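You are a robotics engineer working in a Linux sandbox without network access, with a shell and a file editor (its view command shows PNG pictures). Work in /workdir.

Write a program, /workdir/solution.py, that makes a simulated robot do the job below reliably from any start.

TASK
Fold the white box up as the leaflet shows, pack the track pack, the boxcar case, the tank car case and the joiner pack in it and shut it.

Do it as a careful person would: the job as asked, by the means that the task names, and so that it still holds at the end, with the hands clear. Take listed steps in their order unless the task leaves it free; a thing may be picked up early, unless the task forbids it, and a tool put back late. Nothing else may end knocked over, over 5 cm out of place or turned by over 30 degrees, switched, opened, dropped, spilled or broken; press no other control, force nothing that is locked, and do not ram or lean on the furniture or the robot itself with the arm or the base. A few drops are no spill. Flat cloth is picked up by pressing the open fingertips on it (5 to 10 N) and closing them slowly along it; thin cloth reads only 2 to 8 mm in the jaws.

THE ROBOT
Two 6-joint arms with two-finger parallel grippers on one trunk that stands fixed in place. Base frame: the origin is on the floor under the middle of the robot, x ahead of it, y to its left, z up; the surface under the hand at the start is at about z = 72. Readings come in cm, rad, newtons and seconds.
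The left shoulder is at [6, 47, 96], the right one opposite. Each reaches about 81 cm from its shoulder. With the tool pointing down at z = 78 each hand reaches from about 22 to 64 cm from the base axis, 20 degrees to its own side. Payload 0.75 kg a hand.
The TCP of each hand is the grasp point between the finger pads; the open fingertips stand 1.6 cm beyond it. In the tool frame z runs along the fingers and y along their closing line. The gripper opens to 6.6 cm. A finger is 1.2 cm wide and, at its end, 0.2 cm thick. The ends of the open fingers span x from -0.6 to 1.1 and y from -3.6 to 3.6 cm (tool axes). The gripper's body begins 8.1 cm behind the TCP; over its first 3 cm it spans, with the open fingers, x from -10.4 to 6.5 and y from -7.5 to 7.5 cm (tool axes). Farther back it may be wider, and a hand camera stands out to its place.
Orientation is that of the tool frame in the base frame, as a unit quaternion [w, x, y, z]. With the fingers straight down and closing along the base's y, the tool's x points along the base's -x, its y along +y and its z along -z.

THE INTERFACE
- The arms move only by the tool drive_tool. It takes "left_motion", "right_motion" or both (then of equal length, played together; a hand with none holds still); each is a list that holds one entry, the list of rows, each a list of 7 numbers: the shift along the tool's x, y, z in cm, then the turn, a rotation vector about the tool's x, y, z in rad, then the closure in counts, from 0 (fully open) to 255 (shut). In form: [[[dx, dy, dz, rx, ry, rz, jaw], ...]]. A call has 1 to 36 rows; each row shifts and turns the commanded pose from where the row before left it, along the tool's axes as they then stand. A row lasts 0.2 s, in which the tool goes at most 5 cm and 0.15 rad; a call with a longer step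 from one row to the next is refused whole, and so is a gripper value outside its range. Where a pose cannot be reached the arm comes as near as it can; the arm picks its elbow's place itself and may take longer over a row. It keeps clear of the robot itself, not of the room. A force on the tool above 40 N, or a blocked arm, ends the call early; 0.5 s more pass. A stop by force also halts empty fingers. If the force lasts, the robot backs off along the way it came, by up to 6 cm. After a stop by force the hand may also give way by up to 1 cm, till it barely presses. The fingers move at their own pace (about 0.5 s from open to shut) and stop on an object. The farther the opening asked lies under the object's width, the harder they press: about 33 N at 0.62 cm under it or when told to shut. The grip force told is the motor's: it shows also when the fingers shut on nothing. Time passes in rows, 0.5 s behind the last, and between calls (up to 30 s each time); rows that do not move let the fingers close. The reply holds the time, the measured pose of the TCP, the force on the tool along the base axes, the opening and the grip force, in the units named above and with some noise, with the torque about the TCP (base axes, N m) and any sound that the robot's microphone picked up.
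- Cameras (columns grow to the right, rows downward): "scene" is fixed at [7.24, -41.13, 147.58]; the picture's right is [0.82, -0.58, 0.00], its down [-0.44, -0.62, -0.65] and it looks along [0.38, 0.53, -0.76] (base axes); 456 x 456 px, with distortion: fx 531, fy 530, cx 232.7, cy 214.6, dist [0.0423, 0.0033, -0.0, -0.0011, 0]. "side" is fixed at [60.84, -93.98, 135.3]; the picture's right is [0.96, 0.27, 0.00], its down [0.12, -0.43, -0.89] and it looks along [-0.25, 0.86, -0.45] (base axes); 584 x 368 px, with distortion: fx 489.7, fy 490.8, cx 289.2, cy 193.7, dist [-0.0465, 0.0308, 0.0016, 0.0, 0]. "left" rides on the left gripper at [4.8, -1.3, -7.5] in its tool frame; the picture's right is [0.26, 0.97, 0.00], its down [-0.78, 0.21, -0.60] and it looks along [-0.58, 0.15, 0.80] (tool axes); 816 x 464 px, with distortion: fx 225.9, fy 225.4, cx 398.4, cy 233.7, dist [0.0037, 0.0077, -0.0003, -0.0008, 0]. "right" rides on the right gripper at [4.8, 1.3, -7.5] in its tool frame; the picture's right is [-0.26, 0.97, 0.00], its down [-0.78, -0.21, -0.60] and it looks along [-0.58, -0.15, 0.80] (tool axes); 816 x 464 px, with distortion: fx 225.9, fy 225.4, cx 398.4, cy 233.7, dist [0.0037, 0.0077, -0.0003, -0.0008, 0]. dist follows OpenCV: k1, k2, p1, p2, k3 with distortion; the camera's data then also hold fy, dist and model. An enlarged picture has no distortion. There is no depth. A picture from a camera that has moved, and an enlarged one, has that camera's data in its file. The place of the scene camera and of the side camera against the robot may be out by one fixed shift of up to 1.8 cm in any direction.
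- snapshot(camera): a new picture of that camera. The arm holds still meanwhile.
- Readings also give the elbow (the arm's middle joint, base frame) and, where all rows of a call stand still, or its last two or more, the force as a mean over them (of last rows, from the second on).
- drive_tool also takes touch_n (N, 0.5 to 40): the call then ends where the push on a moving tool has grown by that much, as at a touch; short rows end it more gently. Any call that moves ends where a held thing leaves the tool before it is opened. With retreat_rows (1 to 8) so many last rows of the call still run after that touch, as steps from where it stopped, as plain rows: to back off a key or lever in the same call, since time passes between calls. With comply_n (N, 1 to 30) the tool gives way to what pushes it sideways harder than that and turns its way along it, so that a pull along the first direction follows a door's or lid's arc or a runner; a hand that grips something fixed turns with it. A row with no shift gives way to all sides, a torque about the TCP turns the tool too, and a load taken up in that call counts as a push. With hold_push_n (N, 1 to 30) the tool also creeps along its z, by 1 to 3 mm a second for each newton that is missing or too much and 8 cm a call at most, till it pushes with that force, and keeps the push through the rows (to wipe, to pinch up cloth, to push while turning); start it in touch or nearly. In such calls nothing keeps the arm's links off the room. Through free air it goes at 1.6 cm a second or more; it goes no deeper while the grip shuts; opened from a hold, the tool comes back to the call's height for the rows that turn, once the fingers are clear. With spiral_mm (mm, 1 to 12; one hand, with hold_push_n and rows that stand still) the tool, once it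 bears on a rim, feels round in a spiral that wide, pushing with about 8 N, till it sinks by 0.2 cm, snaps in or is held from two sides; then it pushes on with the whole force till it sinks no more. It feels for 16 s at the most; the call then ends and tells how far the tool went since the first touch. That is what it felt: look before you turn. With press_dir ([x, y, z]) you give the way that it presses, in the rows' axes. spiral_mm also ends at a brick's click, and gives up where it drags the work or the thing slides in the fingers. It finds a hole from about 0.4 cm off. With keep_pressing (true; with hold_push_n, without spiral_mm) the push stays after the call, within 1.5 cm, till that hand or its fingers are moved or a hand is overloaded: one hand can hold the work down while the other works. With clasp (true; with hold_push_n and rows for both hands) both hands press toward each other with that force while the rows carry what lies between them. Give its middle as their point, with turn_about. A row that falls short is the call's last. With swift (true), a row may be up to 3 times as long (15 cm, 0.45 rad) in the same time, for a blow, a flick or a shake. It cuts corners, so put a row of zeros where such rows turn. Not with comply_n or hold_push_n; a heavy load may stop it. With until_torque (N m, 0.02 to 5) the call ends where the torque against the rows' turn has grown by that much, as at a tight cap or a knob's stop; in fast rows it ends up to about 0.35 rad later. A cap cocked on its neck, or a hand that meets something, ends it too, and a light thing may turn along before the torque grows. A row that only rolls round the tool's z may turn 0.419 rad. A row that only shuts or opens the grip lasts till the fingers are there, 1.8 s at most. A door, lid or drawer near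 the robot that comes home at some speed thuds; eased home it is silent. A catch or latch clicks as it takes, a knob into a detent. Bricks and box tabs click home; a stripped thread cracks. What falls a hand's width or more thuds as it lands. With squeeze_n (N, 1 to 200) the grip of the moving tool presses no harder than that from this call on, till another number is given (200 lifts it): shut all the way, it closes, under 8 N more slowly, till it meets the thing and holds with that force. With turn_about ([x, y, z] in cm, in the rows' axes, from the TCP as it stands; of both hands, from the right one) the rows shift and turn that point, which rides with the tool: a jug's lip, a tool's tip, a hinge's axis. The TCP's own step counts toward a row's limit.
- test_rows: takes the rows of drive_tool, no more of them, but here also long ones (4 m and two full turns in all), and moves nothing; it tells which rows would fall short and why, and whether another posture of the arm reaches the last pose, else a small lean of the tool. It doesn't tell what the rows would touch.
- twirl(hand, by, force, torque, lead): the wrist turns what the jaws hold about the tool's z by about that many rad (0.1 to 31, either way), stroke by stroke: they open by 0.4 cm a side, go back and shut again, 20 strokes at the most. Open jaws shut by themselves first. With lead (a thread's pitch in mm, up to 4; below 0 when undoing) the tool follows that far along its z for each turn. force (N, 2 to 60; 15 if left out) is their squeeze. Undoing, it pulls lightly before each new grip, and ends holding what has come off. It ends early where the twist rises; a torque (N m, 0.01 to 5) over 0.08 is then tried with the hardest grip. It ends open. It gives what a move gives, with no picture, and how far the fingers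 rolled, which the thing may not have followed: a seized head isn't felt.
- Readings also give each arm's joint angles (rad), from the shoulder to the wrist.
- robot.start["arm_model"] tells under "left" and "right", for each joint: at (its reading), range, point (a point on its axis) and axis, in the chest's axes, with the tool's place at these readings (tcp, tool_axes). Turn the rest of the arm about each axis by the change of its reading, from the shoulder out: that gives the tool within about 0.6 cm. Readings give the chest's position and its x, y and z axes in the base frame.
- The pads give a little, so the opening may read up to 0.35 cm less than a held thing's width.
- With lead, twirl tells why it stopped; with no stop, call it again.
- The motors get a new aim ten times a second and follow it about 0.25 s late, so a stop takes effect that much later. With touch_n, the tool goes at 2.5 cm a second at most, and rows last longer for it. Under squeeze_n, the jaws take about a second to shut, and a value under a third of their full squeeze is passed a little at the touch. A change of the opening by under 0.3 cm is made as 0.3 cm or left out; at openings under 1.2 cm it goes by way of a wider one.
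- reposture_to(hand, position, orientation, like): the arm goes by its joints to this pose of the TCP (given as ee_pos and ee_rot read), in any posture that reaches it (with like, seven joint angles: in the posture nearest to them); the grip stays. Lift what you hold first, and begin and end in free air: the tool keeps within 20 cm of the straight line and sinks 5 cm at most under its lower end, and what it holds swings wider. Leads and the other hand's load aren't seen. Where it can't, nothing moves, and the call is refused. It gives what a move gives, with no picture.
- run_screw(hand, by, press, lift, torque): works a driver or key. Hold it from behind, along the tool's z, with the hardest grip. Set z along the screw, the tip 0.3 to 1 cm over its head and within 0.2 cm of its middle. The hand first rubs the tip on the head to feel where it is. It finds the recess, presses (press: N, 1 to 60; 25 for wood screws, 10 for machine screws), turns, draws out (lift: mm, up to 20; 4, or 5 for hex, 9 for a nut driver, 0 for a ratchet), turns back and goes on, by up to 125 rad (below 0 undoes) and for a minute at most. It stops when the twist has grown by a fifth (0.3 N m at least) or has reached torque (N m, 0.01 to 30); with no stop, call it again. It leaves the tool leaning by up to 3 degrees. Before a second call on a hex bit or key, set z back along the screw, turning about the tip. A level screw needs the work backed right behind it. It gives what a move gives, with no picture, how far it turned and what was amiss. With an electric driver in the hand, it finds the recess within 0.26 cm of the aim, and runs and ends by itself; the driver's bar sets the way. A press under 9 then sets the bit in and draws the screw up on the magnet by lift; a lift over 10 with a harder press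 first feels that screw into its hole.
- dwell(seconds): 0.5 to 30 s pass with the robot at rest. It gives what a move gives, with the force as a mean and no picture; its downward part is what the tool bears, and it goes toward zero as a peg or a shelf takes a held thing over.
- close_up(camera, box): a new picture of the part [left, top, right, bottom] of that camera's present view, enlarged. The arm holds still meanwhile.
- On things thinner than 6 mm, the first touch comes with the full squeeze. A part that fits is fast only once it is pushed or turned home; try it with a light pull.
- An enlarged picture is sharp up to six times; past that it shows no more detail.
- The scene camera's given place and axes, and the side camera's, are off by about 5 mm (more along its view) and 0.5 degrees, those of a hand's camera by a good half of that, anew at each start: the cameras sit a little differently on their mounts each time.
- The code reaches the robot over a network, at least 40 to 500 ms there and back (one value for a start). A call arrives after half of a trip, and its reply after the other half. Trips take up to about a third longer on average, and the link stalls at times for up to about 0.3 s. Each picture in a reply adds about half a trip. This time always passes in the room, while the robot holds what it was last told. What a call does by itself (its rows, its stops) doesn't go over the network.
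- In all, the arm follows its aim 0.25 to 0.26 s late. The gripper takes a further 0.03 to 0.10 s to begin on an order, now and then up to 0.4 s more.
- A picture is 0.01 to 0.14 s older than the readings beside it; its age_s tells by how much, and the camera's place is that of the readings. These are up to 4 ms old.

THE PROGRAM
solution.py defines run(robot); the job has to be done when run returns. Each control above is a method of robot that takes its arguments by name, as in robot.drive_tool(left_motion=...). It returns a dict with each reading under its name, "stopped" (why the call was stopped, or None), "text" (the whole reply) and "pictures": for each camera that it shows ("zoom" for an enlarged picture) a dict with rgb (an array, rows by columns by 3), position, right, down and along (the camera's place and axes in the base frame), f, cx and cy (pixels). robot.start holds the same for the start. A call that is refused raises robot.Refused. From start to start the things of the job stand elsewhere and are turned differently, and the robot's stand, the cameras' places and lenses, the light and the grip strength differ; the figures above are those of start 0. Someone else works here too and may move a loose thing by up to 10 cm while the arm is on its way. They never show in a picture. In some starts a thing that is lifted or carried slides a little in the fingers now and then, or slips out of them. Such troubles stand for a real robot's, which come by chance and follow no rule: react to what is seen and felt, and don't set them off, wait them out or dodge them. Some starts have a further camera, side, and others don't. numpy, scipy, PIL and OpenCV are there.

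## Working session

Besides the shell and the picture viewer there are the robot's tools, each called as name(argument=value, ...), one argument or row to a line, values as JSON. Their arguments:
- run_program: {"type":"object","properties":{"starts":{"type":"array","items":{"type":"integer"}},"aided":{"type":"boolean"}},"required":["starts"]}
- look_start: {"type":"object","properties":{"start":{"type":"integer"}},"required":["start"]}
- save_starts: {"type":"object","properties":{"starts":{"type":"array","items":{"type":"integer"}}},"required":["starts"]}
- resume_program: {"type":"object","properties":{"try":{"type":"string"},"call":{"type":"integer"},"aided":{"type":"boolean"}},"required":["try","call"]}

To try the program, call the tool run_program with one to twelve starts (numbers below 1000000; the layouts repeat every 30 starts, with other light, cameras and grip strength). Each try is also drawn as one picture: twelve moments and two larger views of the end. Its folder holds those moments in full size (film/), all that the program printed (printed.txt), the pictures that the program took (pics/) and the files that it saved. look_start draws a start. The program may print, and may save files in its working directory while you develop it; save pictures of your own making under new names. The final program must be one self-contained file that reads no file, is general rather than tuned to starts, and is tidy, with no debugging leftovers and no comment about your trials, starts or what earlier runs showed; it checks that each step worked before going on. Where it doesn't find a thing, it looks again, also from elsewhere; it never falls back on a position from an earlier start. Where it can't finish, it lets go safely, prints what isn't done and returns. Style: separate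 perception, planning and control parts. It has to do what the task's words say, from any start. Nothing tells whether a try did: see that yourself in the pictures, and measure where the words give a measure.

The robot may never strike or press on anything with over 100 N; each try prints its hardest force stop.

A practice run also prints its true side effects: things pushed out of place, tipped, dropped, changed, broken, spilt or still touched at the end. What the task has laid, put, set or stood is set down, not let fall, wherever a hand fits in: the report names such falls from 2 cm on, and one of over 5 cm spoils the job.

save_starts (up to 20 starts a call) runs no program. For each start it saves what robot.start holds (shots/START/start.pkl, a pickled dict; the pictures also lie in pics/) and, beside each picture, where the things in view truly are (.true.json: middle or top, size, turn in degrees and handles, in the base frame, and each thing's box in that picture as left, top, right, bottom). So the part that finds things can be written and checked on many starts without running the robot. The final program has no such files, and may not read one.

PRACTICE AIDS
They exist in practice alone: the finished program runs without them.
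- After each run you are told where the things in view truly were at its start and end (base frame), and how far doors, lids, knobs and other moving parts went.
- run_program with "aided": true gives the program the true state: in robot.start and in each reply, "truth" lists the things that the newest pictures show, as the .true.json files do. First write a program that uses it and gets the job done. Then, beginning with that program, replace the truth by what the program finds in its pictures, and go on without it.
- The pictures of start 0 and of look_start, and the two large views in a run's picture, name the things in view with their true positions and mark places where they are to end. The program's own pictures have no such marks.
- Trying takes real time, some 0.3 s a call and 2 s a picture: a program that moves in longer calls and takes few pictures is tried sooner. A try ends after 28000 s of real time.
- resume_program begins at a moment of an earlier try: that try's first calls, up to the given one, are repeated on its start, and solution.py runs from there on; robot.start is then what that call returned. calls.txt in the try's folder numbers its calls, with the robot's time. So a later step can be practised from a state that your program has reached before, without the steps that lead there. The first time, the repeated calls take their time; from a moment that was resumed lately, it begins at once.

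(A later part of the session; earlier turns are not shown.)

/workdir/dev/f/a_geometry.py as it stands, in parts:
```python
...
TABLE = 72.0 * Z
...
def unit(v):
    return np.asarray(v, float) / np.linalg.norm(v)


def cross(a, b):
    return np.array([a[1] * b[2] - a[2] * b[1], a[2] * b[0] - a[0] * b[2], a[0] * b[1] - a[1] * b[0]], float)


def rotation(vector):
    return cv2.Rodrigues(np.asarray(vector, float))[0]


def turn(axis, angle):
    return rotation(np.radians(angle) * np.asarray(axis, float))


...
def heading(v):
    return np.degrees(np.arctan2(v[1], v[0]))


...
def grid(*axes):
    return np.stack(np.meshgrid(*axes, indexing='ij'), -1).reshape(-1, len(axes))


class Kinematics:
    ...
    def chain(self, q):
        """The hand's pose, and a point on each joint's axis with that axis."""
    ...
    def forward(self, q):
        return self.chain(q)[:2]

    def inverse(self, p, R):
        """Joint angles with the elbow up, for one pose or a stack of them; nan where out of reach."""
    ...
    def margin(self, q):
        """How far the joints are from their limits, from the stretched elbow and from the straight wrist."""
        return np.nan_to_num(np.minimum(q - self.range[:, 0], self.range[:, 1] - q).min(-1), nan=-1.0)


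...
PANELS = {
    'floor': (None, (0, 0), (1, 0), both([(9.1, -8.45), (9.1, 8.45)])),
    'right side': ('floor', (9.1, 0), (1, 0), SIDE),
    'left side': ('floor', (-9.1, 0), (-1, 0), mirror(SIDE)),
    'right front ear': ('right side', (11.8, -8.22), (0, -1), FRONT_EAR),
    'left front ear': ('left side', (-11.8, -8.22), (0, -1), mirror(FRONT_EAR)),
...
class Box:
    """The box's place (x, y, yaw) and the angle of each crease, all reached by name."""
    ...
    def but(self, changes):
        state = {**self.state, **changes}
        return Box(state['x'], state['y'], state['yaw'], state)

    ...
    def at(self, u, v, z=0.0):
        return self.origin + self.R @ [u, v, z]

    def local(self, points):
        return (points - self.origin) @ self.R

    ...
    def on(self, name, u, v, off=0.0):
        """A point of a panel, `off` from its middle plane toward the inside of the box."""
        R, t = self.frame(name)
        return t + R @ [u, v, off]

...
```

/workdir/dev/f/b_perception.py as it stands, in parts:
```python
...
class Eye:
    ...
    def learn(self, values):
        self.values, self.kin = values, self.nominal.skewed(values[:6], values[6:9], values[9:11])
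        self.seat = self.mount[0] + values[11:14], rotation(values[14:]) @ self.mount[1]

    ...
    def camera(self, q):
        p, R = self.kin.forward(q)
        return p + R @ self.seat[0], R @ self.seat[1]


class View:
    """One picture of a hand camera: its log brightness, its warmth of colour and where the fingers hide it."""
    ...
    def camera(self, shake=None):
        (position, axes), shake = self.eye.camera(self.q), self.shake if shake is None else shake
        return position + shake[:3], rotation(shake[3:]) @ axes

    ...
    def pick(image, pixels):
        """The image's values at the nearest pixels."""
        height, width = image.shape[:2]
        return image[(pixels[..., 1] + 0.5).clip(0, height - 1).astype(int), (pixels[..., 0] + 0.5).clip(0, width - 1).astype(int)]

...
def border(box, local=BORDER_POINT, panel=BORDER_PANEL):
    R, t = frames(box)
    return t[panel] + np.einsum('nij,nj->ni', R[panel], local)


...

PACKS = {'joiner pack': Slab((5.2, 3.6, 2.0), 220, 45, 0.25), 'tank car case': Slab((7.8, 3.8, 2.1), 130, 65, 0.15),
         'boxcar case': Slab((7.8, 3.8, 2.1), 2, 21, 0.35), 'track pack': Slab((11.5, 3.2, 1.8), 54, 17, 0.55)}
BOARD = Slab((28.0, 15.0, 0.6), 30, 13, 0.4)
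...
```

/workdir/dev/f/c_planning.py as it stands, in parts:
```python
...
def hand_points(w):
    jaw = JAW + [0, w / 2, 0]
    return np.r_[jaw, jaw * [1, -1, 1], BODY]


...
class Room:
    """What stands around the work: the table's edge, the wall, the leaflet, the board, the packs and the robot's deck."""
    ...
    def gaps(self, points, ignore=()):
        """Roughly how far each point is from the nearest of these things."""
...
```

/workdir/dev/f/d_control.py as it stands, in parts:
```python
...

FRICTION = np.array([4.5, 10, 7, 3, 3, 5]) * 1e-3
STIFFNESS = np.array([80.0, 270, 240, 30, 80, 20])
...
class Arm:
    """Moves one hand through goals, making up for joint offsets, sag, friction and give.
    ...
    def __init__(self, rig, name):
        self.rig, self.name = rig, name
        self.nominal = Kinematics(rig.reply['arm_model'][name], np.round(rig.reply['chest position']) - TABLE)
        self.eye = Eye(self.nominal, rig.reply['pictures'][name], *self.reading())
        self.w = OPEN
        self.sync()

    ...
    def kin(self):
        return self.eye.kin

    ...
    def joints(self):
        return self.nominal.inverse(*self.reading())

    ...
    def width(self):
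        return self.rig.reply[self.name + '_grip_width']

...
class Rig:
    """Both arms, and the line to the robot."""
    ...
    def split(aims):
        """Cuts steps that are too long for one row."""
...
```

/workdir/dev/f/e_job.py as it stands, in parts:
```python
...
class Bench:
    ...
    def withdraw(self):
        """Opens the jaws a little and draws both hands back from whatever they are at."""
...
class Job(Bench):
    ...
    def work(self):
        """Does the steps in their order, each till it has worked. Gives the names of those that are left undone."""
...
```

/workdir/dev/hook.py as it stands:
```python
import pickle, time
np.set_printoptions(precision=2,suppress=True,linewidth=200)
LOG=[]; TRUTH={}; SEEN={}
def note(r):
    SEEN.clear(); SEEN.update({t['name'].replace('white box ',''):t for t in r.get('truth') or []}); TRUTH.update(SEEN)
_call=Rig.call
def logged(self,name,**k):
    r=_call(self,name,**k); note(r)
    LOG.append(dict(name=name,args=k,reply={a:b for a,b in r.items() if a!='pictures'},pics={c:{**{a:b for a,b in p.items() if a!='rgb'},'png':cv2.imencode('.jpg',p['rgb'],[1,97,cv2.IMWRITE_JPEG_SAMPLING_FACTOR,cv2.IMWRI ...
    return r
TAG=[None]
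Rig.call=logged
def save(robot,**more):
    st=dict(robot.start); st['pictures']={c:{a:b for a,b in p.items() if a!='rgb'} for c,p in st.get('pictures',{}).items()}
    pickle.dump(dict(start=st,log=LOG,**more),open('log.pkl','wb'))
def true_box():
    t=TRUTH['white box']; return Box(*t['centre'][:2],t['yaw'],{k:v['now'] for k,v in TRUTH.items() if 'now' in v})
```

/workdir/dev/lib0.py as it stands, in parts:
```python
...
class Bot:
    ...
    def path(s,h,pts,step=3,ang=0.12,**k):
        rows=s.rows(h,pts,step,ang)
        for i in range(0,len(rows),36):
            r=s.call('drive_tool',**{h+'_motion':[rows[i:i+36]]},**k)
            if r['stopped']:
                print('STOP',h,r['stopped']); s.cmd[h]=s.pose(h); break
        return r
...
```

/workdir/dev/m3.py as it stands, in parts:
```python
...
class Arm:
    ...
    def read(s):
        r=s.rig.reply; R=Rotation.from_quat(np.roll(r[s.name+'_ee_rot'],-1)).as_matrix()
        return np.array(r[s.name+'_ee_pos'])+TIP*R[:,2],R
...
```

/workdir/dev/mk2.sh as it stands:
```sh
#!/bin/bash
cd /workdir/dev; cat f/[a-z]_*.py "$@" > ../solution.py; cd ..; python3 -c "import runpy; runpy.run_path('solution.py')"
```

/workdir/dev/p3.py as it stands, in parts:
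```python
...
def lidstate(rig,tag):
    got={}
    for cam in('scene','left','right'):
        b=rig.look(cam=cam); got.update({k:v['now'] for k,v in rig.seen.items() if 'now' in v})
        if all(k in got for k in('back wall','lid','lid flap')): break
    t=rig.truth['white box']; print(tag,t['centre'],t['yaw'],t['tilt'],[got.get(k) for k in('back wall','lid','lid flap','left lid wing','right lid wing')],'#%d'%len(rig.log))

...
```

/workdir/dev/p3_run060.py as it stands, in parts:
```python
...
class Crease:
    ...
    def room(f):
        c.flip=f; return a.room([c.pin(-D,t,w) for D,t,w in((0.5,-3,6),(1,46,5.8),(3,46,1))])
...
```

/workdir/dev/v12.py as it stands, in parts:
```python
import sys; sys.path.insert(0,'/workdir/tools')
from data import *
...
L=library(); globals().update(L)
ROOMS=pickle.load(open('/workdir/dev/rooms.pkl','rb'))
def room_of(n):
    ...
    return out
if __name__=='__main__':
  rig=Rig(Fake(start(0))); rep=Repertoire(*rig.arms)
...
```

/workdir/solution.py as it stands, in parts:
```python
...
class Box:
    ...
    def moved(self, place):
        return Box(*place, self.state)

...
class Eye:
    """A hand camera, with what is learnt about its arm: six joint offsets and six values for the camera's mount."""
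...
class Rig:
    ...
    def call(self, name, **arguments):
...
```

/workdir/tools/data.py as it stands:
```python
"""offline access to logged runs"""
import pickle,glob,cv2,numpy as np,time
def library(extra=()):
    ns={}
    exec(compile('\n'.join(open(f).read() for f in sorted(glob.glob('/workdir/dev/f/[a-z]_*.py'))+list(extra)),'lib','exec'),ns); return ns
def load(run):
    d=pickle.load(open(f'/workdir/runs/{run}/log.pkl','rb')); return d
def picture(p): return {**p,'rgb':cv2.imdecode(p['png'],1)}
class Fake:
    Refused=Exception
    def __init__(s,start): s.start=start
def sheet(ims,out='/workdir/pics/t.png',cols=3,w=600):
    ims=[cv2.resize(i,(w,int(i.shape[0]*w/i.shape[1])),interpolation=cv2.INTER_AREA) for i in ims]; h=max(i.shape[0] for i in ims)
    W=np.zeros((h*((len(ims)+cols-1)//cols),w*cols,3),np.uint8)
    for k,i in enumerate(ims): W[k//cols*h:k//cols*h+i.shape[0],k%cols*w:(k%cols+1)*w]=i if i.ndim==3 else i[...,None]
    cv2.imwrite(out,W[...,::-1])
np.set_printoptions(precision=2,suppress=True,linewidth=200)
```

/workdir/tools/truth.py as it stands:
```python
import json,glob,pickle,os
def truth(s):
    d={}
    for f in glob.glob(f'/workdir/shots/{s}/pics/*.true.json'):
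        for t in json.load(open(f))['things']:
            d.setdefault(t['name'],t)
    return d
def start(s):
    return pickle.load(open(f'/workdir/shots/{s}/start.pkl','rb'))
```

```bash
mkdir -p /tmp/mock; cd /workdir; cat > tools/sim.py <<'EOF'
"""rendering dry run: perfect (skewed) arms, the box follows the program's belief with noise"""
import sys,os,traceback; sys.path.insert(0,'/workdir/tools'); sys.path.insert(0,'/workdir/dev')
from data import *
from truth import start
from scipy.spatial import ConvexHull
L=library(); globals().update(L)
ROOMS=pickle.load(open('/workdir/dev/rooms.pkl','rb'))
L['FRICTION'][:]=0
Arm.aim=lambda self,q,F: self.nominal.forward(q)
class Refused(Exception): pass
COL={'joiner pack':(50,90,190),'tank car case':(50,150,70),'boxcar case':(190,50,45),'track pack':(230,200,40),'board':(200,150,100)}
def hulls(w):
    jaw=JAW+[0,w/2,0]; inner=jaw*[1,0,1]+[0,w/2,0]
    a=np.r_[jaw,inner]; return [ConvexHull(x).equations for x in (a,a*[1,-1,1],BODY[:10],BODY[10:])]
def surface(box):
    pts=[]
    for name,(_,_,_,o) in PANELS.items():
        pts.append(np.array([box.on(name,*p) for p in CELLS[name]]))
    return np.concatenate(pts+[border(box)])
CELLS={}
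for k,name in enumerate(PANELS):
    g=grid(np.arange(-15,15,1.0),np.arange(-20,35,1.0)); CELLS[name]=g[View.pick(PANEL_MAP,g*20+800)==k]
    if not len(CELLS[name]): CELLS[name]=np.array([PANELS[name][1]])
class Sim:
    Refused=Refused
    def __init__(s,n):
        s.rng=np.random.default_rng(n); s.start=start(n%30); r=ROOMS[n%30]; leaf=r['leaf'].copy()
        if n%30 in(12,17): leaf=np.array([r['box'][0]+25,25,0])
        edge=r['edge'] if 37<leaf[0]-r['edge']<45 else leaf[0]-41
        s.room=Room(edge,r['wall'] if r['wall']>60 else 75,leaf); s.room.slabs={'board':(r['board'],0),**{k:(np.array(p,float),0.6) for k,p in r['packs'].items()}}
        s.box=Box(*r['box']); s.r={k:v for k,v in s.start.items() if k not in('pictures','arm_model')}; s.r['text']=''; s.r['stopped']=None
        s.eyes={a.name:a.eye for a in Rig(Fake(s.start)).arms}; s.q={a.name:a.joints() for a in Rig(Fake(s.start)).arms}
        for e in s.eyes.values(): e.learn(s.rng.normal(size=17)*Eye.SPREAD*0.5)
        s.held={}; s.calls=s.pics=0; s.travelling=False; s.tag=''; s.warned=set(); s.shots=[]
    def warn(s,kind,msg):
        if (s.tag,kind) not in s.warned: s.warned.add((s.tag,kind)); print('   !!',s.tag,kind,msg)
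    def links(s,h):
        p,R,pts,_=s.eyes[h].kin.chain(s.q[h]); t=np.linspace(0,1,8)[:,None]
        return np.r_[pts[1]+(pts[2]-pts[1])*t,pts[2]+(pts[3]-pts[2])*t,pts[3]+(p-12*R[:,2]-pts[3])*t], p+hand_points(s.r[h+'_grip_width'])@R.T
    def put(s,h,p,R):
        e=s.eyes[h]; q=e.nominal.inverse(p-TABLE+1.6*R[:,2],R)
        if e.nominal.margin(q)<-0.05: s.warn('reach',(h,p)); return
        s.q[h]=q; s.r[h+'_ee_pos']=list(p); s.r[h+'_ee_rot']=list(np.roll(Rotation.from_matrix(R).as_quat(),1))
    def check(s,h):
        links,hand=s.links(h); o='left' if h=='right' else 'right'; l2,h2=s.links(o)
        g=s.room.gaps(hand,list(PACKS)+['board'] if not s.travelling else list(s.held.get(h,[])[:1])).min()
        if g<0.1: s.warn('room',(h,round(g,1),hand[0].round()))
        g=s.room.gaps(links,s.room.slabs).min()
        if g<3: s.warn('links-room',(h,round(g,1)))
        d=np.linalg.norm(links[:,None]-l2,axis=2).min()
        if d<9: s.warn('links',(h,round(d,1)))
        p,R=s.eyes[h].kin.forward(s.q[h]); H=hulls(s.r[h+'_grip_width'])
        loc=(h2-p)@R; d=min((loc@E[:,:3].T+E[:,3]).max(1).min() for E in H)
        if d<0.3: s.warn('hands',(h,round(d,1)))
        if s.travelling:
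            loc=(s.surf-p)@R; d=min((loc@E[:,:3].T+E[:,3]).max(1).min() for E in H)
            if d<0.3: s.warn('box',(h,round(d,1),p.round()))
    def drive_tool(s,**k):
        s.calls+=1; n=max(len(k.get(h+'_motion',[[]])[0]) for h in('left','right')); assert 1<=n<=36
        if s.travelling: s.surf=surface(s.job.box)
        for i in range(n):
          for h in('left','right'):
            if h+'_motion' not in k: continue
            row=k[h+'_motion'][0][i]
            if np.linalg.norm(row[:3])>5 or (np.linalg.norm(row[3:6])>0.15): raise Refused('step %s'%row)
            p=np.array(s.r[h+'_ee_pos']); R=Rotation.from_quat(np.roll(s.r[h+'_ee_rot'],-1)).as_matrix()
            s.put(h,p+R@row[:3],R@rotation(row[3:6])); w=6.59*(1-row[6]/255); p,R=s.eyes[h].kin.forward(s.q[h])
            if h in s.held:
                name,width,dp,dR=s.held[h]; c=p+R@dp; s.room.slabs[name]=np.r_[c[:2],heading((R@dR)[:,0])],c[2]
                if w>width+0.2:
                    del s.held[h]
                    if abs(c[2]-0.16)>0.5: s.warn('drop',(name,c))
                    s.inbox=getattr(s,'inbox',{}); s.inbox[name]=s.box.local(c),heading((R@dR)[:,0])-s.box['yaw']
                else: w=width
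            else:
                for name in PACKS:
                    place,base=s.room.slabs[name]
                    if np.linalg.norm(p-np.r_[place[:2],base+1])<1.5:
                        width=np.abs(R[:,1]@turn(Z,place[2]))[:2]@PACKS[name].size[:2]; width=min(PACKS[name].size[:2],key=lambda a:abs(a-width))
                        if w<width: s.held[h]=name,width,(np.r_[place[:2],base]-p)@R,R.T@turn(Z,place[2]); w=width
            s.r[h+'_grip_width']=round(w,2)
            if i%2==0: s.check(h)
        s.r['t']+=0.8+0.2*n
        return dict(s.r)
    def reposture_to(s,hand,position,orientation,**k):
        s.put(hand,np.array(position),Rotation.from_quat(np.roll(orientation,-1)).as_matrix()); return dict(s.r)
    def dwell(s,seconds): s.r['t']+=seconds; s.calls+=1; return dict(s.r)
    def snapshot(s,camera):
        s.pics+=1; s.r['t']+=0.4; e=s.eyes[camera]; pic=dict(s.start['pictures'][camera]); pos,ax=e.camera(s.q[camera])
        u,v=np.meshgrid(np.arange(816.),np.arange(464.)); x,y=(u-pic['cx'])/pic['f'],(v-pic['cy'])/pic['fy']; pic['dist']=np.zeros(5)
        rays=(np.stack([x,y,0*x+1],-1)@ax.T).astype(np.float32); t=np.where(rays[...,2]<-0.01,-pos[2]/np.minimum(rays[...,2],-0.01),1e4); g=pos+t[...,None]*rays
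        img=np.where((g[...,0]>s.room.edge)&(g[...,1]<s.room.wall)&(t<1e4),150.,np.where(np.abs(g[...,1]-s.room.wall)<0.7,100,np.where(g[...,1]>s.room.wall,160,110)))[...,None]*np.array([1,1,1.]); depth=t+0.05
        def poly(pts,col):
            d=(pts-pos)@ax; out=[]
            for a,b in zip(d,np.roll(d,-1,0)):
                if a[2]>0.5: out.append(a)
                if (a[2]>0.5)!=(b[2]>0.5): out.append(a+(b-a)*(0.5-a[2])/(b[2]-a[2]))
            if len(out)<3: return
            d=np.array(out); px=np.c_[pic['cx']+pic['f']*d[:,0]/d[:,2],pic['cy']+pic['fy']*d[:,1]/d[:,2]]
            m=np.zeros((464*2,816*2),np.uint8); cv2.fillPoly(m,[np.round((px*2+0.5)*16).astype(np.int32)],255,shift=4); m=cv2.resize(m,(816,464),interpolation=cv2.INTER_AREA); i=np.nonzero(m)
            n=unit(np.cross(pts-pts[0],np.roll(pts,-1,0)-pts[0]).sum(0)); n*=np.sign(n@(pos-pts[0])); tt=((pts[0]-pos)@n)/np.minimum(rays[i]@n,-1e-4)
            ok=tt<depth[i]+0.02; i=tuple(a[ok] for a in i); a=m[i][:,None]/255; a=np.where(np.abs(img[i]-np.array(col)*(0.68+0.32*max(n[2],-0.5))).max(1,keepdims=True)<3,1,a)
            img[i]=img[i]*(1-a)+a*np.array(col)*(0.68+0.32*max(n[2],-0.5)+0.03*n[0]); depth[i]=np.where(a[:,0]>0.5,tt[ok],depth[i])
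        for name,(_,_,_,o) in PANELS.items(): poly(np.array([s.box.on(name,*p) for p in o]),(235,230,220))
        lf=s.room.leaflet; poly(np.array([lf.at(0,-21,0),lf.at(0,21,0),lf.at(13,21,26),lf.at(13,-21,26)]),(300,300,300))
        for name,(place,base) in s.room.slabs.items():
            a,b,c=PACKS.get(name,BOARD).size; B=Box(*place); cs=[(a/2,b/2),(-a/2,b/2),(-a/2,-b/2),(a/2,-b/2)]
            for c0,c1 in zip(cs,cs[1:]+cs[:1]): poly(np.array([B.at(*c0,base),B.at(*c1,base),B.at(*c1,base+c),B.at(*c0,base+c)]),COL[name])
            poly(np.array([B.at(*p,base+c) for p in cs]),COL[name])
        p,R=e.kin.forward(s.q[camera])
        for side in(1,-1):
            d=(p+((FINGER+[0,s.r[camera+'_grip_width']/2,0])*[1,side,1])@R.T-pos)@ax; d[:,2]=np.maximum(d[:,2],0.01)
            cv2.fillConvexPoly(img,cv2.convexHull(np.c_[pic['cx']+pic['f']*(d[:,0]/d[:,2]).clip(-9,9),pic['cy']+pic['fy']*(d[:,1]/d[:,2]).clip(-9,9)].astype(np.int32)),(25,25,25))
        pic['rgb']=(img+s.rng.normal(size=(464,816,1))*2).clip(0,255).astype(np.uint8); p,R=e.nominal.forward(s.q[camera]); A=R@e.mount[1]
        pic.update(position=p+R@e.mount[0]+TABLE,right=A[:,0],down=A[:,1],along=A[:,2]); s.shots=s.shots[-5:]+[pic['rgb']]
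        return dict(pictures={camera:pic},text='',stopped=None)
class Dry(Job):
    def __init__(s,m): super().__init__(m); s.m=m; m.job=s
    def follow(s):
        m=s.m; b=s.box
        m.box=b.but({**{k:b[k]+m.rng.normal()*d for k,d in zip(PLACE,(0.3,0.3,1))},**{k:b[k]+m.rng.normal()*1.5 for k in s.names}})
        for name,(c,yaw) in getattr(m,'inbox',{}).items(): m.room.slabs[name]=np.r_[m.box.at(*c)[:2],yaw+m.box['yaw']],0.16
    def observe(s,arm,*groups):
        s.names=[n for g in groups for n in g]; s.follow(); t0=time.time(); n0=s.m.pics
        try: super().observe(arm,*groups)
        finally:
            d={k:round(s.box[k]-s.m.box[k],1) for k in[*PLACE,*s.names]}
            if V or max(map(abs,d.values()))>2 or s.m.pics-n0>2: print('   obs',s.m.tag,arm.name,s.m.pics-n0,'%.1fs'%(time.time()-t0),s.box.place.round(1),{k:float(v) for k,v in d.items()})
    def travel(s,arm,goal):
        s.m.travelling=True
        try: super().travel(arm,goal)
        finally: s.m.travelling=False
    def lift_edge(s,way): super().lift_edge(way); return True
    def latch(s,way,box): super().latch(way,box); return True
    def rock(s,*a): r=super().rock(*a); return r+8*(r>78)
    def shift(s,place):
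        if V: print('   shift',s.box.place.round(1),place)
        super().shift(place)
def wrap(name):
    f=getattr(Job,name)
    def g(s,*a):
        s.m.tag=name+str(a[0] if a else ''); t0,c0=s.m.r['t'],time.time()
        try: return f(s,*a)
        except Trouble: 
            if V: traceback.print_exc(limit=-3)
            s.m.fails=getattr(s.m,'fails',0)+1
            if s.m.fails>2: traceback.print_exc(limit=-2); raise SystemExit
            raise
        finally:
            if V: print(s.m.tag,'robot %.0f cpu %.0f'%(s.m.r['t']-t0,time.time()-c0),s.box and s.box.place.round(1),flush=True)
    setattr(Dry,name,g)
for name in 'survey raise_flap fold_ears fold_front raise_back stow shut'.split(): wrap(name)
if __name__=='__main__':
    V='-v' in sys.argv
    for n in map(int,[a for a in sys.argv[1:] if a!='-v']):
        m=Sim(n); t0=time.time(); print('LAYOUT',n,flush=True)
        try: print('undone',Dry(m).work(),'robot %.0f calls %d pics %d cpu %.0f'%(m.r['t'],m.calls,m.pics,time.time()-t0),flush=True)
        except SystemExit: sheet(m.shots)
        except Exception: traceback.print_exc(limit=-4); sheet(m.shots) if m.shots else 0
EOF
sed -i 's/    exec(compile(.*/    src="\\n".join(open(f).read() for f in sorted(glob.glob("\/workdir\/dev\/f\/[a-z]_*.py"))+list(extra)); open("\/tmp\/lib.py","w").write(src); exec(compile(src,"\/tmp\/lib.py","exec"),ns); return ns/' tools/data.py; timeout 560 python3 tools/sim.py 15 -v 2>&1 | tail -40
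```

```text
fold_ears robot 192 cpu 5 [37.4 21.7  3. ]
   !! fold_front hands ('left', np.float64(0.2))
   obs fold_front left 2 0.8s [34.5 11.1 -0.4] {'x': 0.1, 'y': -0.3, 'yaw': -0.2, 'front wall': -0.0}
fold_front robot 100 cpu 3 [34.5 11.1 -0.4]
   shift [34.5 11.1 -0.4] [38.5  6.  10. ]
   obs raise_flapright lid wing left 2 0.5s [38.8  5.8 10.6] {'x': 0.1, 'y': -0.3, 'yaw': -0.2}
   obs raise_flapright lid wing left 2 0.7s [39.   5.9  8.4] {'x': 0.1, 'y': -0.3, 'yaw': -0.2, 'right lid wing': -0.1}
   obs raise_flapright lid wing left 2 0.8s [39.8  6.   7.4] {'x': 0.1, 'y': -0.3, 'yaw': -0.2, 'right lid wing': 0.1}
   obs raise_flapright lid wing left 2 0.8s [40.1  5.6  6.3] {'x': 0.1, 'y': -0.3, 'yaw': -0.1, 'right lid wing': -0.5}
   obs raise_flapright lid wing left 2 0.9s [40.   5.2  5.7] {'x': 0.1, 'y': -0.3, 'yaw': -0.1, 'right lid wing': 1.5}
raise_flapright lid wing robot 138 cpu 8 [40.   5.2  5.7]
   shift [40.   5.2  5.7] [41.5  6.   5. ]
   obs raise_flapleft lid wing left 2 0.6s [41.5  5.6  3.7] {'x': 0.1, 'y': -0.4, 'yaw': -0.3}
   obs raise_flapleft lid wing left 2 0.7s [41.5  5.6  3. ] {'x': 0.1, 'y': -0.3, 'yaw': -0.2, 'left lid wing': -0.5}
   obs raise_flapleft lid wing left 2 0.8s [41.8  5.4  4.2] {'x': 0.1, 'y': -0.3, 'yaw': -0.2, 'left lid wing': -1.4}
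   obs raise_flapleft lid wing left 2 0.8s [41.5  5.4  2.8] {'x': 0.0, 'y': -0.3, 'yaw': -0.2, 'left lid wing': -1.0}
   obs raise_flapleft lid wing left 2 0.8s [41.6  4.9  3.2] {'x': 0.0, 'y': -0.3, 'yaw': -0.2, 'left lid wing': 7.1}
raise_flapleft lid wing robot 130 cpu 7 [41.6  4.9  3.2]
   obs raise_flaplid flap left 2 0.7s [42.   4.5  2.5] {'x': 0.1, 'y': -0.3, 'yaw': -0.2, 'lid flap': -0.4}
   obs raise_flaplid flap left 2 0.7s [42.   3.8  2.2] {'x': 0.1, 'y': -0.3, 'yaw': -0.2, 'lid flap': -0.4}
   obs raise_flaplid flap left 2 0.7s [41.4  3.7  1.2] {'x': 0.1, 'y': -0.3, 'yaw': -0.1, 'lid flap': 0.1}
   obs raise_flaplid flap left 2 0.7s [41.7  3.7  1.1] {'x': 0.0, 'y': -0.3, 'yaw': -0.2, 'lid flap': -0.6}
   obs raise_flaplid flap left 2 0.7s [42.1  3.4  1.7] {'x': 0.0, 'y': -0.3, 'yaw': -0.2, 'lid flap': -0.6}
raise_flaplid flap robot 125 cpu 5 [42.1  3.4  1.7]
   obs raise_back right 2 1.1s [42.1  3.2  2.3] {'x': 0.1, 'y': -0.2, 'yaw': -0.3, 'back wall': -0.2, 'lid': 0.0}
raise_back robot 70 cpu 2 [42.1  3.2  2.3]
   shift [42.1  3.2  2.3] [38.5  2.  -5. ]
   obs stowjoiner pack left 2 0.6s [38.4  1.6 -3.9] {'x': 0.1, 'y': -0.3, 'yaw': -0.2}
   obs stowjoiner pack right 2 0.5s [38.2  1.5 -5. ] {'x': 0.1, 'y': -0.2, 'yaw': -0.2}
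stowjoiner pack robot 87 cpu 3 [38.2  1.5 -5. ]
   obs stowtank car case right 2 0.5s [38.4  1.6 -4.2] {'x': 0.1, 'y': -0.2, 'yaw': -0.2}
stowtank car case robot 35 cpu 1 [38.4  1.6 -4.2]
   obs stowboxcar case right 2 0.5s [38.4  1.1 -4.6] {'x': 0.1, 'y': -0.2, 'yaw': -0.2}
stowboxcar case robot 32 cpu 1 [38.4  1.1 -4.6]
   obs stowtrack pack right 2 0.5s [38.3  1.1 -5. ] {'x': 0.1, 'y': -0.2, 'yaw': -0.2}
stowtrack pack robot 31 cpu 1 [38.3  1.1 -5. ]
   obs shut right 2 1.6s [38.3  1.  -5.1] {'x': 0.1, 'y': -0.2, 'yaw': -0.2, 'back wall': -0.3, 'lid': 0.3, 'lid flap': -0.3}
   obs shut right 4 4.6s [38.5  1.6 -4.3] {'x': 0.1, 'y': 0.6, 'yaw': -0.2, 'back wall': 9.1, 'lid': -9.2}
shut robot 110 cpu 7 [38.5  1.6 -4.3]
undone [] robot 1648 calls 472 pics 150 cpu 81
```

```bash
cd /workdir; (for n in $(seq 0 29); do timeout 400 python3 tools/sim.py $n; done > /tmp/mock/all.txt 2>&1 &) ; grep -n -A14 "def see\|def truth\|def look" dev/p3.py dev/m3.py | head -60; cat dev/s1.py; python3 - <<'EOF'
import sys; sys.path.insert(0,'tools')
from data import *
d=load('061_start0')
for e in d['log']:
    if e['name']=='snapshot': print([t['name'].replace('white box ','') for t in e['reply']['truth']]); 
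print(e['reply']['truth'][:3])
EOF
```

```text
dev/p3.py:20:def see(rig,name):
dev/p3.py-21-    box=rig.look()
dev/p3.py-22-    if name not in rig.seen: box=rig.look(zoom=(box.on(name,*PANELS[name][1]),25))
dev/p3.py-23-    if name not in rig.seen: box=rig.look(cam='left')
dev/p3.py-24-    if name not in rig.seen: print('UNSEEN',name)
dev/p3.py-25-    return box
dev/p3.py-26-def angle_of(rig,name):
dev/p3.py-27-    t=see(rig,name).angles; return round(t[name]+(t['wall top'] if name=='inner wall' else 0),1)
dev/p3.py-28-def steps(a,b,d): return np.linspace(a,b,max(1,int(np.ceil(abs(b-a)/d)))+1)[1:]
dev/p3.py-29-PRESS=20
dev/p3.py-30-def springback(top): return max(0.0,0.58*(top-12))
dev/p3.py-31-GAP=0.55
dev/p3.py-32-def stance(a,c):
dev/p3.py-33-    p,R=a.pose(); d=c.n@(p-c.C)
dev/p3.py-34-    return d-a.width/2,d+a.width/2,np.degrees(np.arcsin(R[:,2]@c.n))
--
dev/m3.py:169:    def look(s,tag=None,cam='scene',zoom=None):
dev/m3.py-170-        if zoom is None: s.snap(cam)
dev/m3.py-171-        else:
dev/m3.py-172-            c=s.robot.start['pictures'].get(cam) or s.snap(cam); u,v=project(c,zoom[0]); H,W=c['rgb'].shape[:2]; hv=zoom[1]; hu=hv*W/H
dev/m3.py-173-            u=np.clip(u,hu,W-hu); v=np.clip(v,hv,H-hv); s.call('close_up',camera=cam,box=[int(x) for x in(u-hu,v-hv,u+hu,v+hv)])
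dev/m3.py-174-        t=s.truth['white box']; b=Box(*t['centre'][:2],t['yaw'],{k:v['now'] for k,v in s.truth.items() if 'now' in v})
dev/m3.py-175-        if tag: print('  LOOK',tag,t['centre'],t['yaw'],t.get('tilt'),{''.join(w[0] for w in k.split()):v['now'] for k,v in s.seen.items() if abs(v.get('now',0))>1.5},'#%d'%len(s.log))
dev/m3.py-176-        return b
dev/m3.py-177-def project(c,P):
dev/m3.py-178-    d=np.asarray(P,float)-c['position']; z=d@c['along']; x=d@c['right']/z; y=d@c['down']/z
dev/m3.py-179-    if 'dist' in c:
dev/m3.py-180-        k1,k2,p1,p2,k3=c['dist']; r2=x*x+y*y; g=1+r2*(k1+r2*(k2+r2*k3))
dev/m3.py-181-        x,y=x*g+2*p1*x*y+p2*(r2+2*x*x),y*g+p1*(r2+2*y*y)+2*p2*x*y
dev/m3.py-182-    return np.stack([c['cx']+c['f']*x,c['cy']+c.get('fy',c['f'])*y],-1)
dev/m3.py-183-DOWN=np.diag([-1.,1,-1])
def viewpoint(arm,target,distance,tilt,swing,roll):
    R=turn(Z,heading(target-arm.kin.shoulder)+swing)@turn(Y,-tilt)@DOWN@turn(Z,roll)
    return dict(p=target-R@(distance*np.array([-sind(12),0,cosd(12)])+arm.eye.mount[0]),R=R)
HAND=np.array([(0,3.6,0),(0,-3.6,0),(0,7.5,-9.7),(0,-7.5,-9.7),(-10.4,2.5,-9.7),(-10.4,-2.5,-9.7),(-13,0,-14),(6.5,0,-9.7)])
def calib_views(arm,box,vs,n=8):
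    far=box.corners()[:,0].max(); c=[]
    for u,v,d,tilt,swing,roll in itertools.product((-5,5),vs,(21,28,36),(0,20,40,52),(-35,0,35),(-120,-60,0,60,120)):
        g=viewpoint(arm,box.at(u,v),d,tilt,swing,roll); q=arm.kin.inverse(g['p'],g['R']); P=g['p']+HAND@g['R'].T
        if arm.kin.margin(q)>0.2 and abs(q[3])<1.3 and P[:,2].min()>8 and (P[:,0]-0.3*P[:,2]).max()<max(far,52)-3 and P[:,0].min()>24: c.append((q,g))
    Q=np.array([q for q,_ in c])*[2,2,2,1,1,0.6]; pick=[int(np.argmin(np.linalg.norm(Q-Q.mean(0),axis=1)))]
    while len(pick)<n: pick.append(int(np.argmax(np.linalg.norm(Q[:,None]-Q[pick],axis=2).min(1))))
    order=[pick.pop(0)]
    while pick: order.append(pick.pop(int(np.argmin(np.linalg.norm(Q[pick]-Q[order[-1]],axis=1)))))
    print(arm.name,len(c),'candidates'); return [c[i][1] for i in order]
def guard(rig,arm):
    out=[]
    for z in (0.5,4,9):
        for tilt,head,roll in itertools.product((0,25,45),(-90,-45,0,45,90),(0,90,180,270)):
            if tilt==0 and head not in(0,45): continue
            R=turn(Z,head)@turn(Y,-tilt)@DOWN@turn(Z,roll); y=15 if arm.name=='left' else -10
            p1,p2=np.array([44,y,z+3.]),np.array([16,y,z+3.])
            if arm.kin.margin(arm.kin.inverse(p1,R))<0.1 or arm.kin.margin(arm.kin.inverse((p1+p2)/2-3*X,R))<0.1: continue
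            c=arm.command; rows=arm.encode([(p1+10*Z,R,OPEN),(p1,R,OPEN),(p2,R,OPEN)]); arm.command=c
            try: out.append((p2,R,rig.call('test_rows',**{arm.name+'_motion':rows})['text']))
            except Trouble as e: out.append((p2,R,str(e)))
    return out
def run(robot):
    rig=Rig(robot); note(robot.start); a,b=rig.arms; G=None
    try:
        for arm in rig.arms: arm.anchor(arm.p+1*Z)
        P=lambda *x: np.array(x,float)
        rig.play({a:dict(q=a.solve(P(36,30,24),DOWN)),b:dict(q=b.solve(P(36,-20,24),DOWN))},{},{},step=4,swing=0.13); TAG[0]='first'
        a.look(); b.look()
        for arm in rig.arms: print(arm.name,arm.pose()[0]-arm.p)
        for ya,yb,r in((25,-22,90),(42,-5,-90)):
            rig.play({a:dict(q=a.solve(P(40,ya,24),turn(Z,-r)@DOWN if r>0 else turn(Z,70)@DOWN)),b:dict(q=b.solve(P(40,yb,24),turn(Z,r)@DOWN if r>0 else turn(Z,-70)@DOWN))},{},{},step=4,swing=0.13); a.look(); b.look()
        box=true_box(); TAG[0]='calib'
        b.travel(dict(p=P(34,-28,24),R=DOWN))
        for g in calib_views(a,box,(-10,4,20)): a.travel(g); a.look()
        a.travel(dict(p=P(36,44,24),R=DOWN))
        for g in calib_views(b,box,(-14,-6,2)): b.travel(g); b.look()
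        b.travel(dict(p=P(34,-28,24),R=DOWN))
        if abs(box['x']-40.9)<0.1: a.travel(dict(p=P(40,20,20),R=DOWN)); G=guard(rig,a)
    except Trouble as e: print('TROUBLE',e)
    finally: save(robot,guard=G)
['white box', 'track pack', 'inside', 'boxcar case', 'tank car case', 'joiner pack', 'left back ear', 'back wall', 'packing board', 'left lid wing', 'lid', 'left side', 'right back ear', 'right lid wing', 'lid flap', 'inner wall']
['white box', 'track pack', 'inside', 'boxcar case', 'tank car case', 'joiner pack', 'left back ear', 'back wall', 'packing board', 'left lid wing', 'lid', 'left side', 'right back ear', 'right lid wing', 'lid flap', 'inner wall']
['white box', 'track pack', 'inside', 'boxcar case', 'tank car case', 'joiner pack', 'back wall', 'packing board', 'left back ear', 'left side', 'right back ear', 'lid', 'right side', 'left lid wing', 'front wall', 'right lid wing']
['white box', 'track pack', 'inside', 'boxcar case', 'tank car case', 'joiner pack', 'back wall', 'packing board', 'left back ear', 'left side', 'right back ear', 'lid', 'right side', 'left lid wing', 'front wall', 'right lid wing']
['white box', 'track pack', 'inside', 'boxcar case', 'tank car case', 'joiner pack', 'lid', 'inner wall', 'left lid wing', 'lid flap', 'packing board', 'wall top', 'front wall', 'back wall', 'right lid wing', 'right front ear']
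['white box', 'track pack', 'inside', 'boxcar case', 'tank car case', 'joiner pack', 'lid', 'inner wall', 'left lid wing', 'lid flap', 'packing board', 'wall top', 'front wall', 'back wall', 'right lid wing', 'right front ear']
['white box', 'track pack', 'inside', 'boxcar case', 'tank car case', 'joiner pack', 'back wall', 'right side', 'left side', 'front wall', 'wall top', 'right back ear', 'left back ear', 'right front ear', 'left front ear', 'inner wall']
['white box', 'track pack', 'inside', 'boxcar case', 'tank car case', 'joiner pack', 'right lid wing', 'lid', 'right back ear', 'back wall', 'packing board', 'lid flap', 'left lid wing', 'right side', 'left back ear', 'inner wall']
['white box', 'track pack', 'inside', 'boxcar case', 'tank car case', 'joiner pack', 'front wall', 'wall top', 'right front ear', 'inner wall', 'right side', 'left front ear', 'packing board', 'left side', 'swap meet box leaflet', 'back wall']
['white box', 'track pack', 'inside', 'boxcar case', 'tank car case', 'joiner pack', 'front wall', 'wall top', 'inner wall', 'right front ear', 'right side', 'left front ear', 'packing board', 'left side', 'back wall', 'swap meet box leaflet']
['white box', 'track pack', 'inside', 'boxcar case', 'tank car case', 'joiner pack', 'left back ear', 'back wall', 'left lid wing', 'lid', 'left side', 'lid flap', 'right back ear', 'right lid wing', 'right side', 'left front ear']
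['white box', 'track pack', 'inside', 'boxcar case', 'tank car case', 'joiner pack', 'left lid wing', 'lid', 'left back ear', 'back wall', 'lid flap', 'right lid wing', 'left side', 'right back ear', 'packing board', 'right side']
['white box', 'track pack', 'inside', 'boxcar case', 'tank car case', 'joiner pack', 'lid', 'left lid wing', 'lid flap', 'back wall', 'left back ear', 'right lid wing', 'right back ear', 'left side', 'packing board', 'right side']
['white box', 'track pack', 'inside', 'boxcar case', 'tank car case', 'joiner pack', 'lid flap', 'left lid wing', 'lid', 'left back ear', 'right lid wing', 'packing board', 'back wall', 'right back ear', 'inner wall', 'left side']
['white box', 'track pack', 'inside', 'boxcar case', 'tank car case', 'joiner pack', 'packing board', 'inner wall', 'wall top', 'front wall', 'right front ear', 'left lid wing', 'lid', 'left front ear', 'lid flap', 'right side']
['white box', 'track pack', 'inside', 'boxcar case', 'tank car case', 'joiner pack', 'front wall', 'wall top', 'inner wall', 'right front ear', 'left front ear', 'right side', 'left side', 'packing board', 'left lid wing', 'back wall']
['white box', 'track pack', 'inside', 'boxcar case', 'tank car case', 'joiner pack', 'wall top', 'inner wall', 'left front ear', 'front wall', 'left side', 'right front ear', 'packing board', 'left lid wing', 'right side', 'lid']
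['white box', 'track pack', 'inside', 'boxcar case', 'tank car case', 'joiner pack', 'inner wall', 'wall top', 'front wall', 'packing board', 'left front ear', 'right front ear', 'left side', 'right side', 'left lid wing', 'lid']
['white box', 'track pack', 'inside', 'boxcar case', 'tank car case', 'joiner pack', 'packing board', 'inner wall', 'left lid wing', 'lid', 'wall top', 'lid flap', 'front wall', 'left back ear', 'back wall', 'right front ear']
['white box', 'track pack', 'inside', 'boxcar case', 'tank car case', 'joiner pack', 'packing board', 'inner wall', 'left lid wing', 'wall top', 'lid', 'lid flap', 'front wall', 'left back ear', 'back wall', 'right front ear']
['white box', 'track pack', 'inside', 'boxcar case', 'tank car case', 'joiner pack', 'front wall', 'wall top', 'inner wall', 'right front ear', 'left front ear', 'right side', 'left side', 'packing board', 'left lid wing', 'back wall']
['white box', 'track pack', 'inside', 'boxcar case', 'tank car case', 'joiner pack', 'front wall', 'wall top', 'inner wall', 'right front ear', 'right side', 'left front ear', 'left lid wing', 'left side', 'packing board', 'lid']
[{'name': 'white box', 'centre': [40.9, 17.2, 72.1], 'size': [18.2, 16.9, 0.2], 'yaw': -7.0, 'tilt': 0, 'foot_top_z': [72.0, 72.2]}, {'name': 'track pack', 'centre': [47.3, -13.9, 73.5], 'size': [11.5, 3.2, 1.8], 'yaw': -94.0, 'tilt': 0, 'foot_top_z': [72.6, 74.4]}, {'name': 'white box inside', 'top': [40.9, 17.3, 72.2], 'size': [15.6, 13.6], 'yaw': -7.0}]
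```

```bash
cd /workdir; cat > dev/hy.py <<'EOF'
import traceback
AID=True; DIAG=open('diag.txt','w'); OBS=[]; STATES=[]; FRESH=set()
_note=note
def note(r): _note(r); FRESH.update(SEEN)
def short(k): return k if k in PLACE else ''.join(w[0] for w in k.split())
class Hybrid(Job):
    gauge=None
    def say(s,*a): print('#%d t%.0f'%(len(LOG),s.rig.reply['t']),*a,file=DIAG,flush=True)
    def state(s):
        r=s.room
        return copy.deepcopy(dict(n=len(LOG),box=s.box.state,gauge=s.gauge,stowed=getattr(s,'stowed',None),room=(r.edge,r.wall,r.leaflet.place,r.slabs),
            arms={a.name:dict(mount=a.eye.mount,values=a.eye.values,grey=a.eye.grey,**{k:v for k,v in vars(a).items() if k not in('rig','nominal','eye')}) for a in s.arms}))
    def to_cal(s,x,y,yaw):
        t,c=s.gauge; return np.r_[Box(*c).at(*Box(*t).local(np.array([x,y,0.])))[:2],yaw+c[2]-t[2]]
    def truth(s,names=()):
        if not TRUTH: return None
        for name in names:
            if name not in FRESH:
                c=s.scene; d=true_box().on(name,*PANELS[name][1])+TABLE-c['position']; z=d@c['along']; H,W=c['rgb'].shape[:2]
                u=np.clip(c['cx']+c['f']*(d@c['right'])/z,30,W-30); v=np.clip(c['cy']+c['f']*(d@c['down'])/z,30,H-30)
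                s.rig.call('close_up',camera='scene',box=[int(x) for x in(u-30,v-30,u+30,v+30)])
        b=true_box(); return b.moved(s.to_cal(*b.place))
    def survey(s,attempt):
        s.scene=s.rig.robot.start['pictures']['scene']; super().survey(attempt); r=s.room
        if TRUTH: s.gauge=true_box().place,s.box.place
        s.say('survey',s.box.place,s.gauge and s.gauge[0],'edge %.1f wall %.1f'%(r.edge,r.wall),r.leaflet.place,{k[:4]:v[0].round(1).tolist() for k,v in r.slabs.items()})
    def observe(s,arm,*groups):
        names=[n for g in groups for n in g]; FRESH.clear(); n0=len(LOG); before=s.state(); err=None; t0=time.process_time()
        try: super().observe(arm,*groups)
        except Trouble as e: err=e
        n1=len(LOG); T=s.truth(names); OBS.append(dict(before,n1=n1,arm=arm.name,groups=groups,got=None if err else s.box.state,true=T and T.state,fresh=set(FRESH),tilt=T and TRUTH['white box']['tilt']))
        pics=sum(e['name']=='snapshot' for e in LOG[n0:n1])
        if T is None:
            s.say('obs',len(OBS)-1,arm.name[0],pics,err or '',{short(k):round(float(s.box[k]),1) for k in[*PLACE,*names]})
            if err: raise err
            return
        d={k:s.box[k]-T[k] for k in[*PLACE,*names]}; bad=err or max(abs(d['x']),abs(d['y']),abs(d['yaw'])/4,*[abs(d[k])/14 for k in names])>0.5
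        drift={short(k):round(float(T[k]),0) for k in FRESH if k in PANELS and k not in names and abs(T[k]-s.box[k])>4}
        s.say('obs',len(OBS)-1,arm.name[0],pics,'cpu%.0f'%(time.process_time()-t0),'FAIL '+str(err) if err else 'BAD' if bad else '',' '.join('%s %.1f(%+.1f)'%(short(k),T[k],d[k]) for k in d),drift or '','tilt %s'%TRUTH['white box']['tilt'] if TRUTH['white box']['tilt'] else '')
        if AID and bad:
            s.box=s.box.but({k:T[k] for k in[*PLACE,*names]}); s.views=[]
        elif err: raise err
    def approach(s,arm,goal):
        b=s.box; FRESH.clear(); before=s.state(); err=None
        try: super().approach(arm,goal)
        except Trouble as e: err=e
        T=s.truth(); OBS.append(dict(before,n1=len(LOG),arm=arm.name,groups=None,got=None if err else s.box.state,true=T and T.state,fresh=set(FRESH)))
        if T is None:
            s.say('app',len(OBS)-1,err or '',s.box.place-b.place)
            if err: raise err
            return
        d=s.box.place-T.place; bad=err or np.abs(d/[1,1,4]).max()>0.5
        if bad or np.abs(d/[1,1,4]).max()>0.25: s.say('app',len(OBS)-1,'FAIL '+str(err) if err else 'BAD' if bad else '',d)
        if AID and bad and LOG[-1]['name']=='snapshot': s.box=s.box.moved(T.place)
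        elif err: raise err
    def spot_pack(s,name,views,near=None):
        ok=super().spot_pack(name,views,near); t=TRUTH.get(name); got=s.room.slabs.get(name)
        if t and got:
            d=got[0]-s.to_cal(*t['centre'][:2],t['yaw']); d[2]=(d[2]+90)%180-90; s.say('spot',name[:5],ok,len(views),d,'base',got[1],t['foot_top_z'],t['tilt'])
        else: s.say('spot',name[:5],ok,got)
        return ok
    def look_afresh(s): s.say('afresh'); super().look_afresh()
    def shift(s,place): s.say('shift',s.box.place,place); super().shift(place)
    def lift_edge(s,way):
        r=super().lift_edge(way); s.say('lift',short(way.name),way.arm.name[0],way.along,way.flip,r); return r
    def latch(s,way,box): c=s.rig.clicks; r=super().latch(way,box); s.say('latch',r,s.rig.clicks-c); return r
def traced(name):
    f=getattr(Job,name)
    def g(s,*a):
        STATES.append(dict(s.state(),step=name,args=a)); TAG[0]=name; s.say('==',name,*a[:1])
        try: return f(s,*a)
        except Trouble as e: s.say('TROUBLE',e,[x.name+':%d'%x.lineno for x in traceback.extract_tb(e.__traceback__)[1:] if x.name not in('g','play','send','go')]); raise
    setattr(Hybrid,name,g)
for name in 'raise_flap fold_ears fold_front raise_back stow shut'.split(): traced(name)
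def run(robot):
    note(robot.start); job=Hybrid(robot)
    try:
        undone=job.work(); job.withdraw(); print('undone',undone)
    except Exception: traceback.print_exc(limit=-3,file=DIAG); DIAG.flush(); print('CRASH')
    finally: save(robot,obs=OBS,states=STATES)
EOF
dev/mk2.sh hook.py hy.py; cat /tmp/mock/all.txt | cut -c1-200; cd /tmp/mock; cat > /workdir/tools/smoke.py <<'EOF'
import sys,os,runpy; sys.path.insert(0,'/workdir/tools'); os.chdir('/tmp/mock')
import sim; from truth import truth
ns=runpy.run_path('/workdir/solution.py'); m=sim.Sim(15); T=list(truth(15).values()); m.start['truth']=T
ns['FRICTION'][:]=0; ns['Arm'].aim=lambda self,q,F: self.nominal.forward(q)
snap=m.snapshot; m.snapshot=lambda camera:{**snap(camera),'truth':T}; m.close_up=lambda **k:dict(pictures={},truth=T,text='',stopped=None)
dr=m.drive_tool
def drive(**k):
    if m.calls>int(sys.argv[1]): raise RuntimeError('smoke end')
    return dr(**k)
m.drive_tool=drive; ns['run'](m); print(open('diag.txt').read()[-1500:])
EOF
python3 /workdir/tools/smoke.py 70
```

```text
LAYOUT 0
CRASH
#57 t217 survey [36.2  12.94 11.82] [36.1 13.2 12. ] edge 21.1 wall 76.5 [63.45  8.   -2.  ] {'boar': [39.0, -18.4, -3.5], 'join': [49.4, -19.1, 80.0], 'tank': [35.5, -18.2, 83.5], 'boxc': [28.5, -17.9, -91.0], 'trac': [42.7, -18.6, -90.5]}
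#57 t217 == raise_flap right side
#67 t252 lift rs l 0 1 False
#72 t261 lift rs l 0 1 False
#77 t270 lift rs l 0 1 False
#81 t280 obs 1 l 2 cpu1  x 36.2(+0.0) y 12.9(-0.0) yaw 11.8(-0.0) rs -0.0(+0.3)  
#88 t295 lift rs l 0 1 False
#93 t304 lift rs l 0 1 False
#98 t314 lift rs l 0 1 False
Traceback (most recent call last):
  File "/workdir/solution.py", line 1918, in logged
    r=_call(self,name,**k); note(r)
  File "/workdir/solution.py", line 1315, in call
    reply = getattr(self.robot, name)(**arguments)
  File "/workdir/tools/smoke.py", line 8, in drive
    if m.calls>int(sys.argv[1]): raise RuntimeError('smoke end')
                                 ^^^^^^^^^^^^^^^^^^^^^^^^^^^^^^^
RuntimeError: smoke end
```

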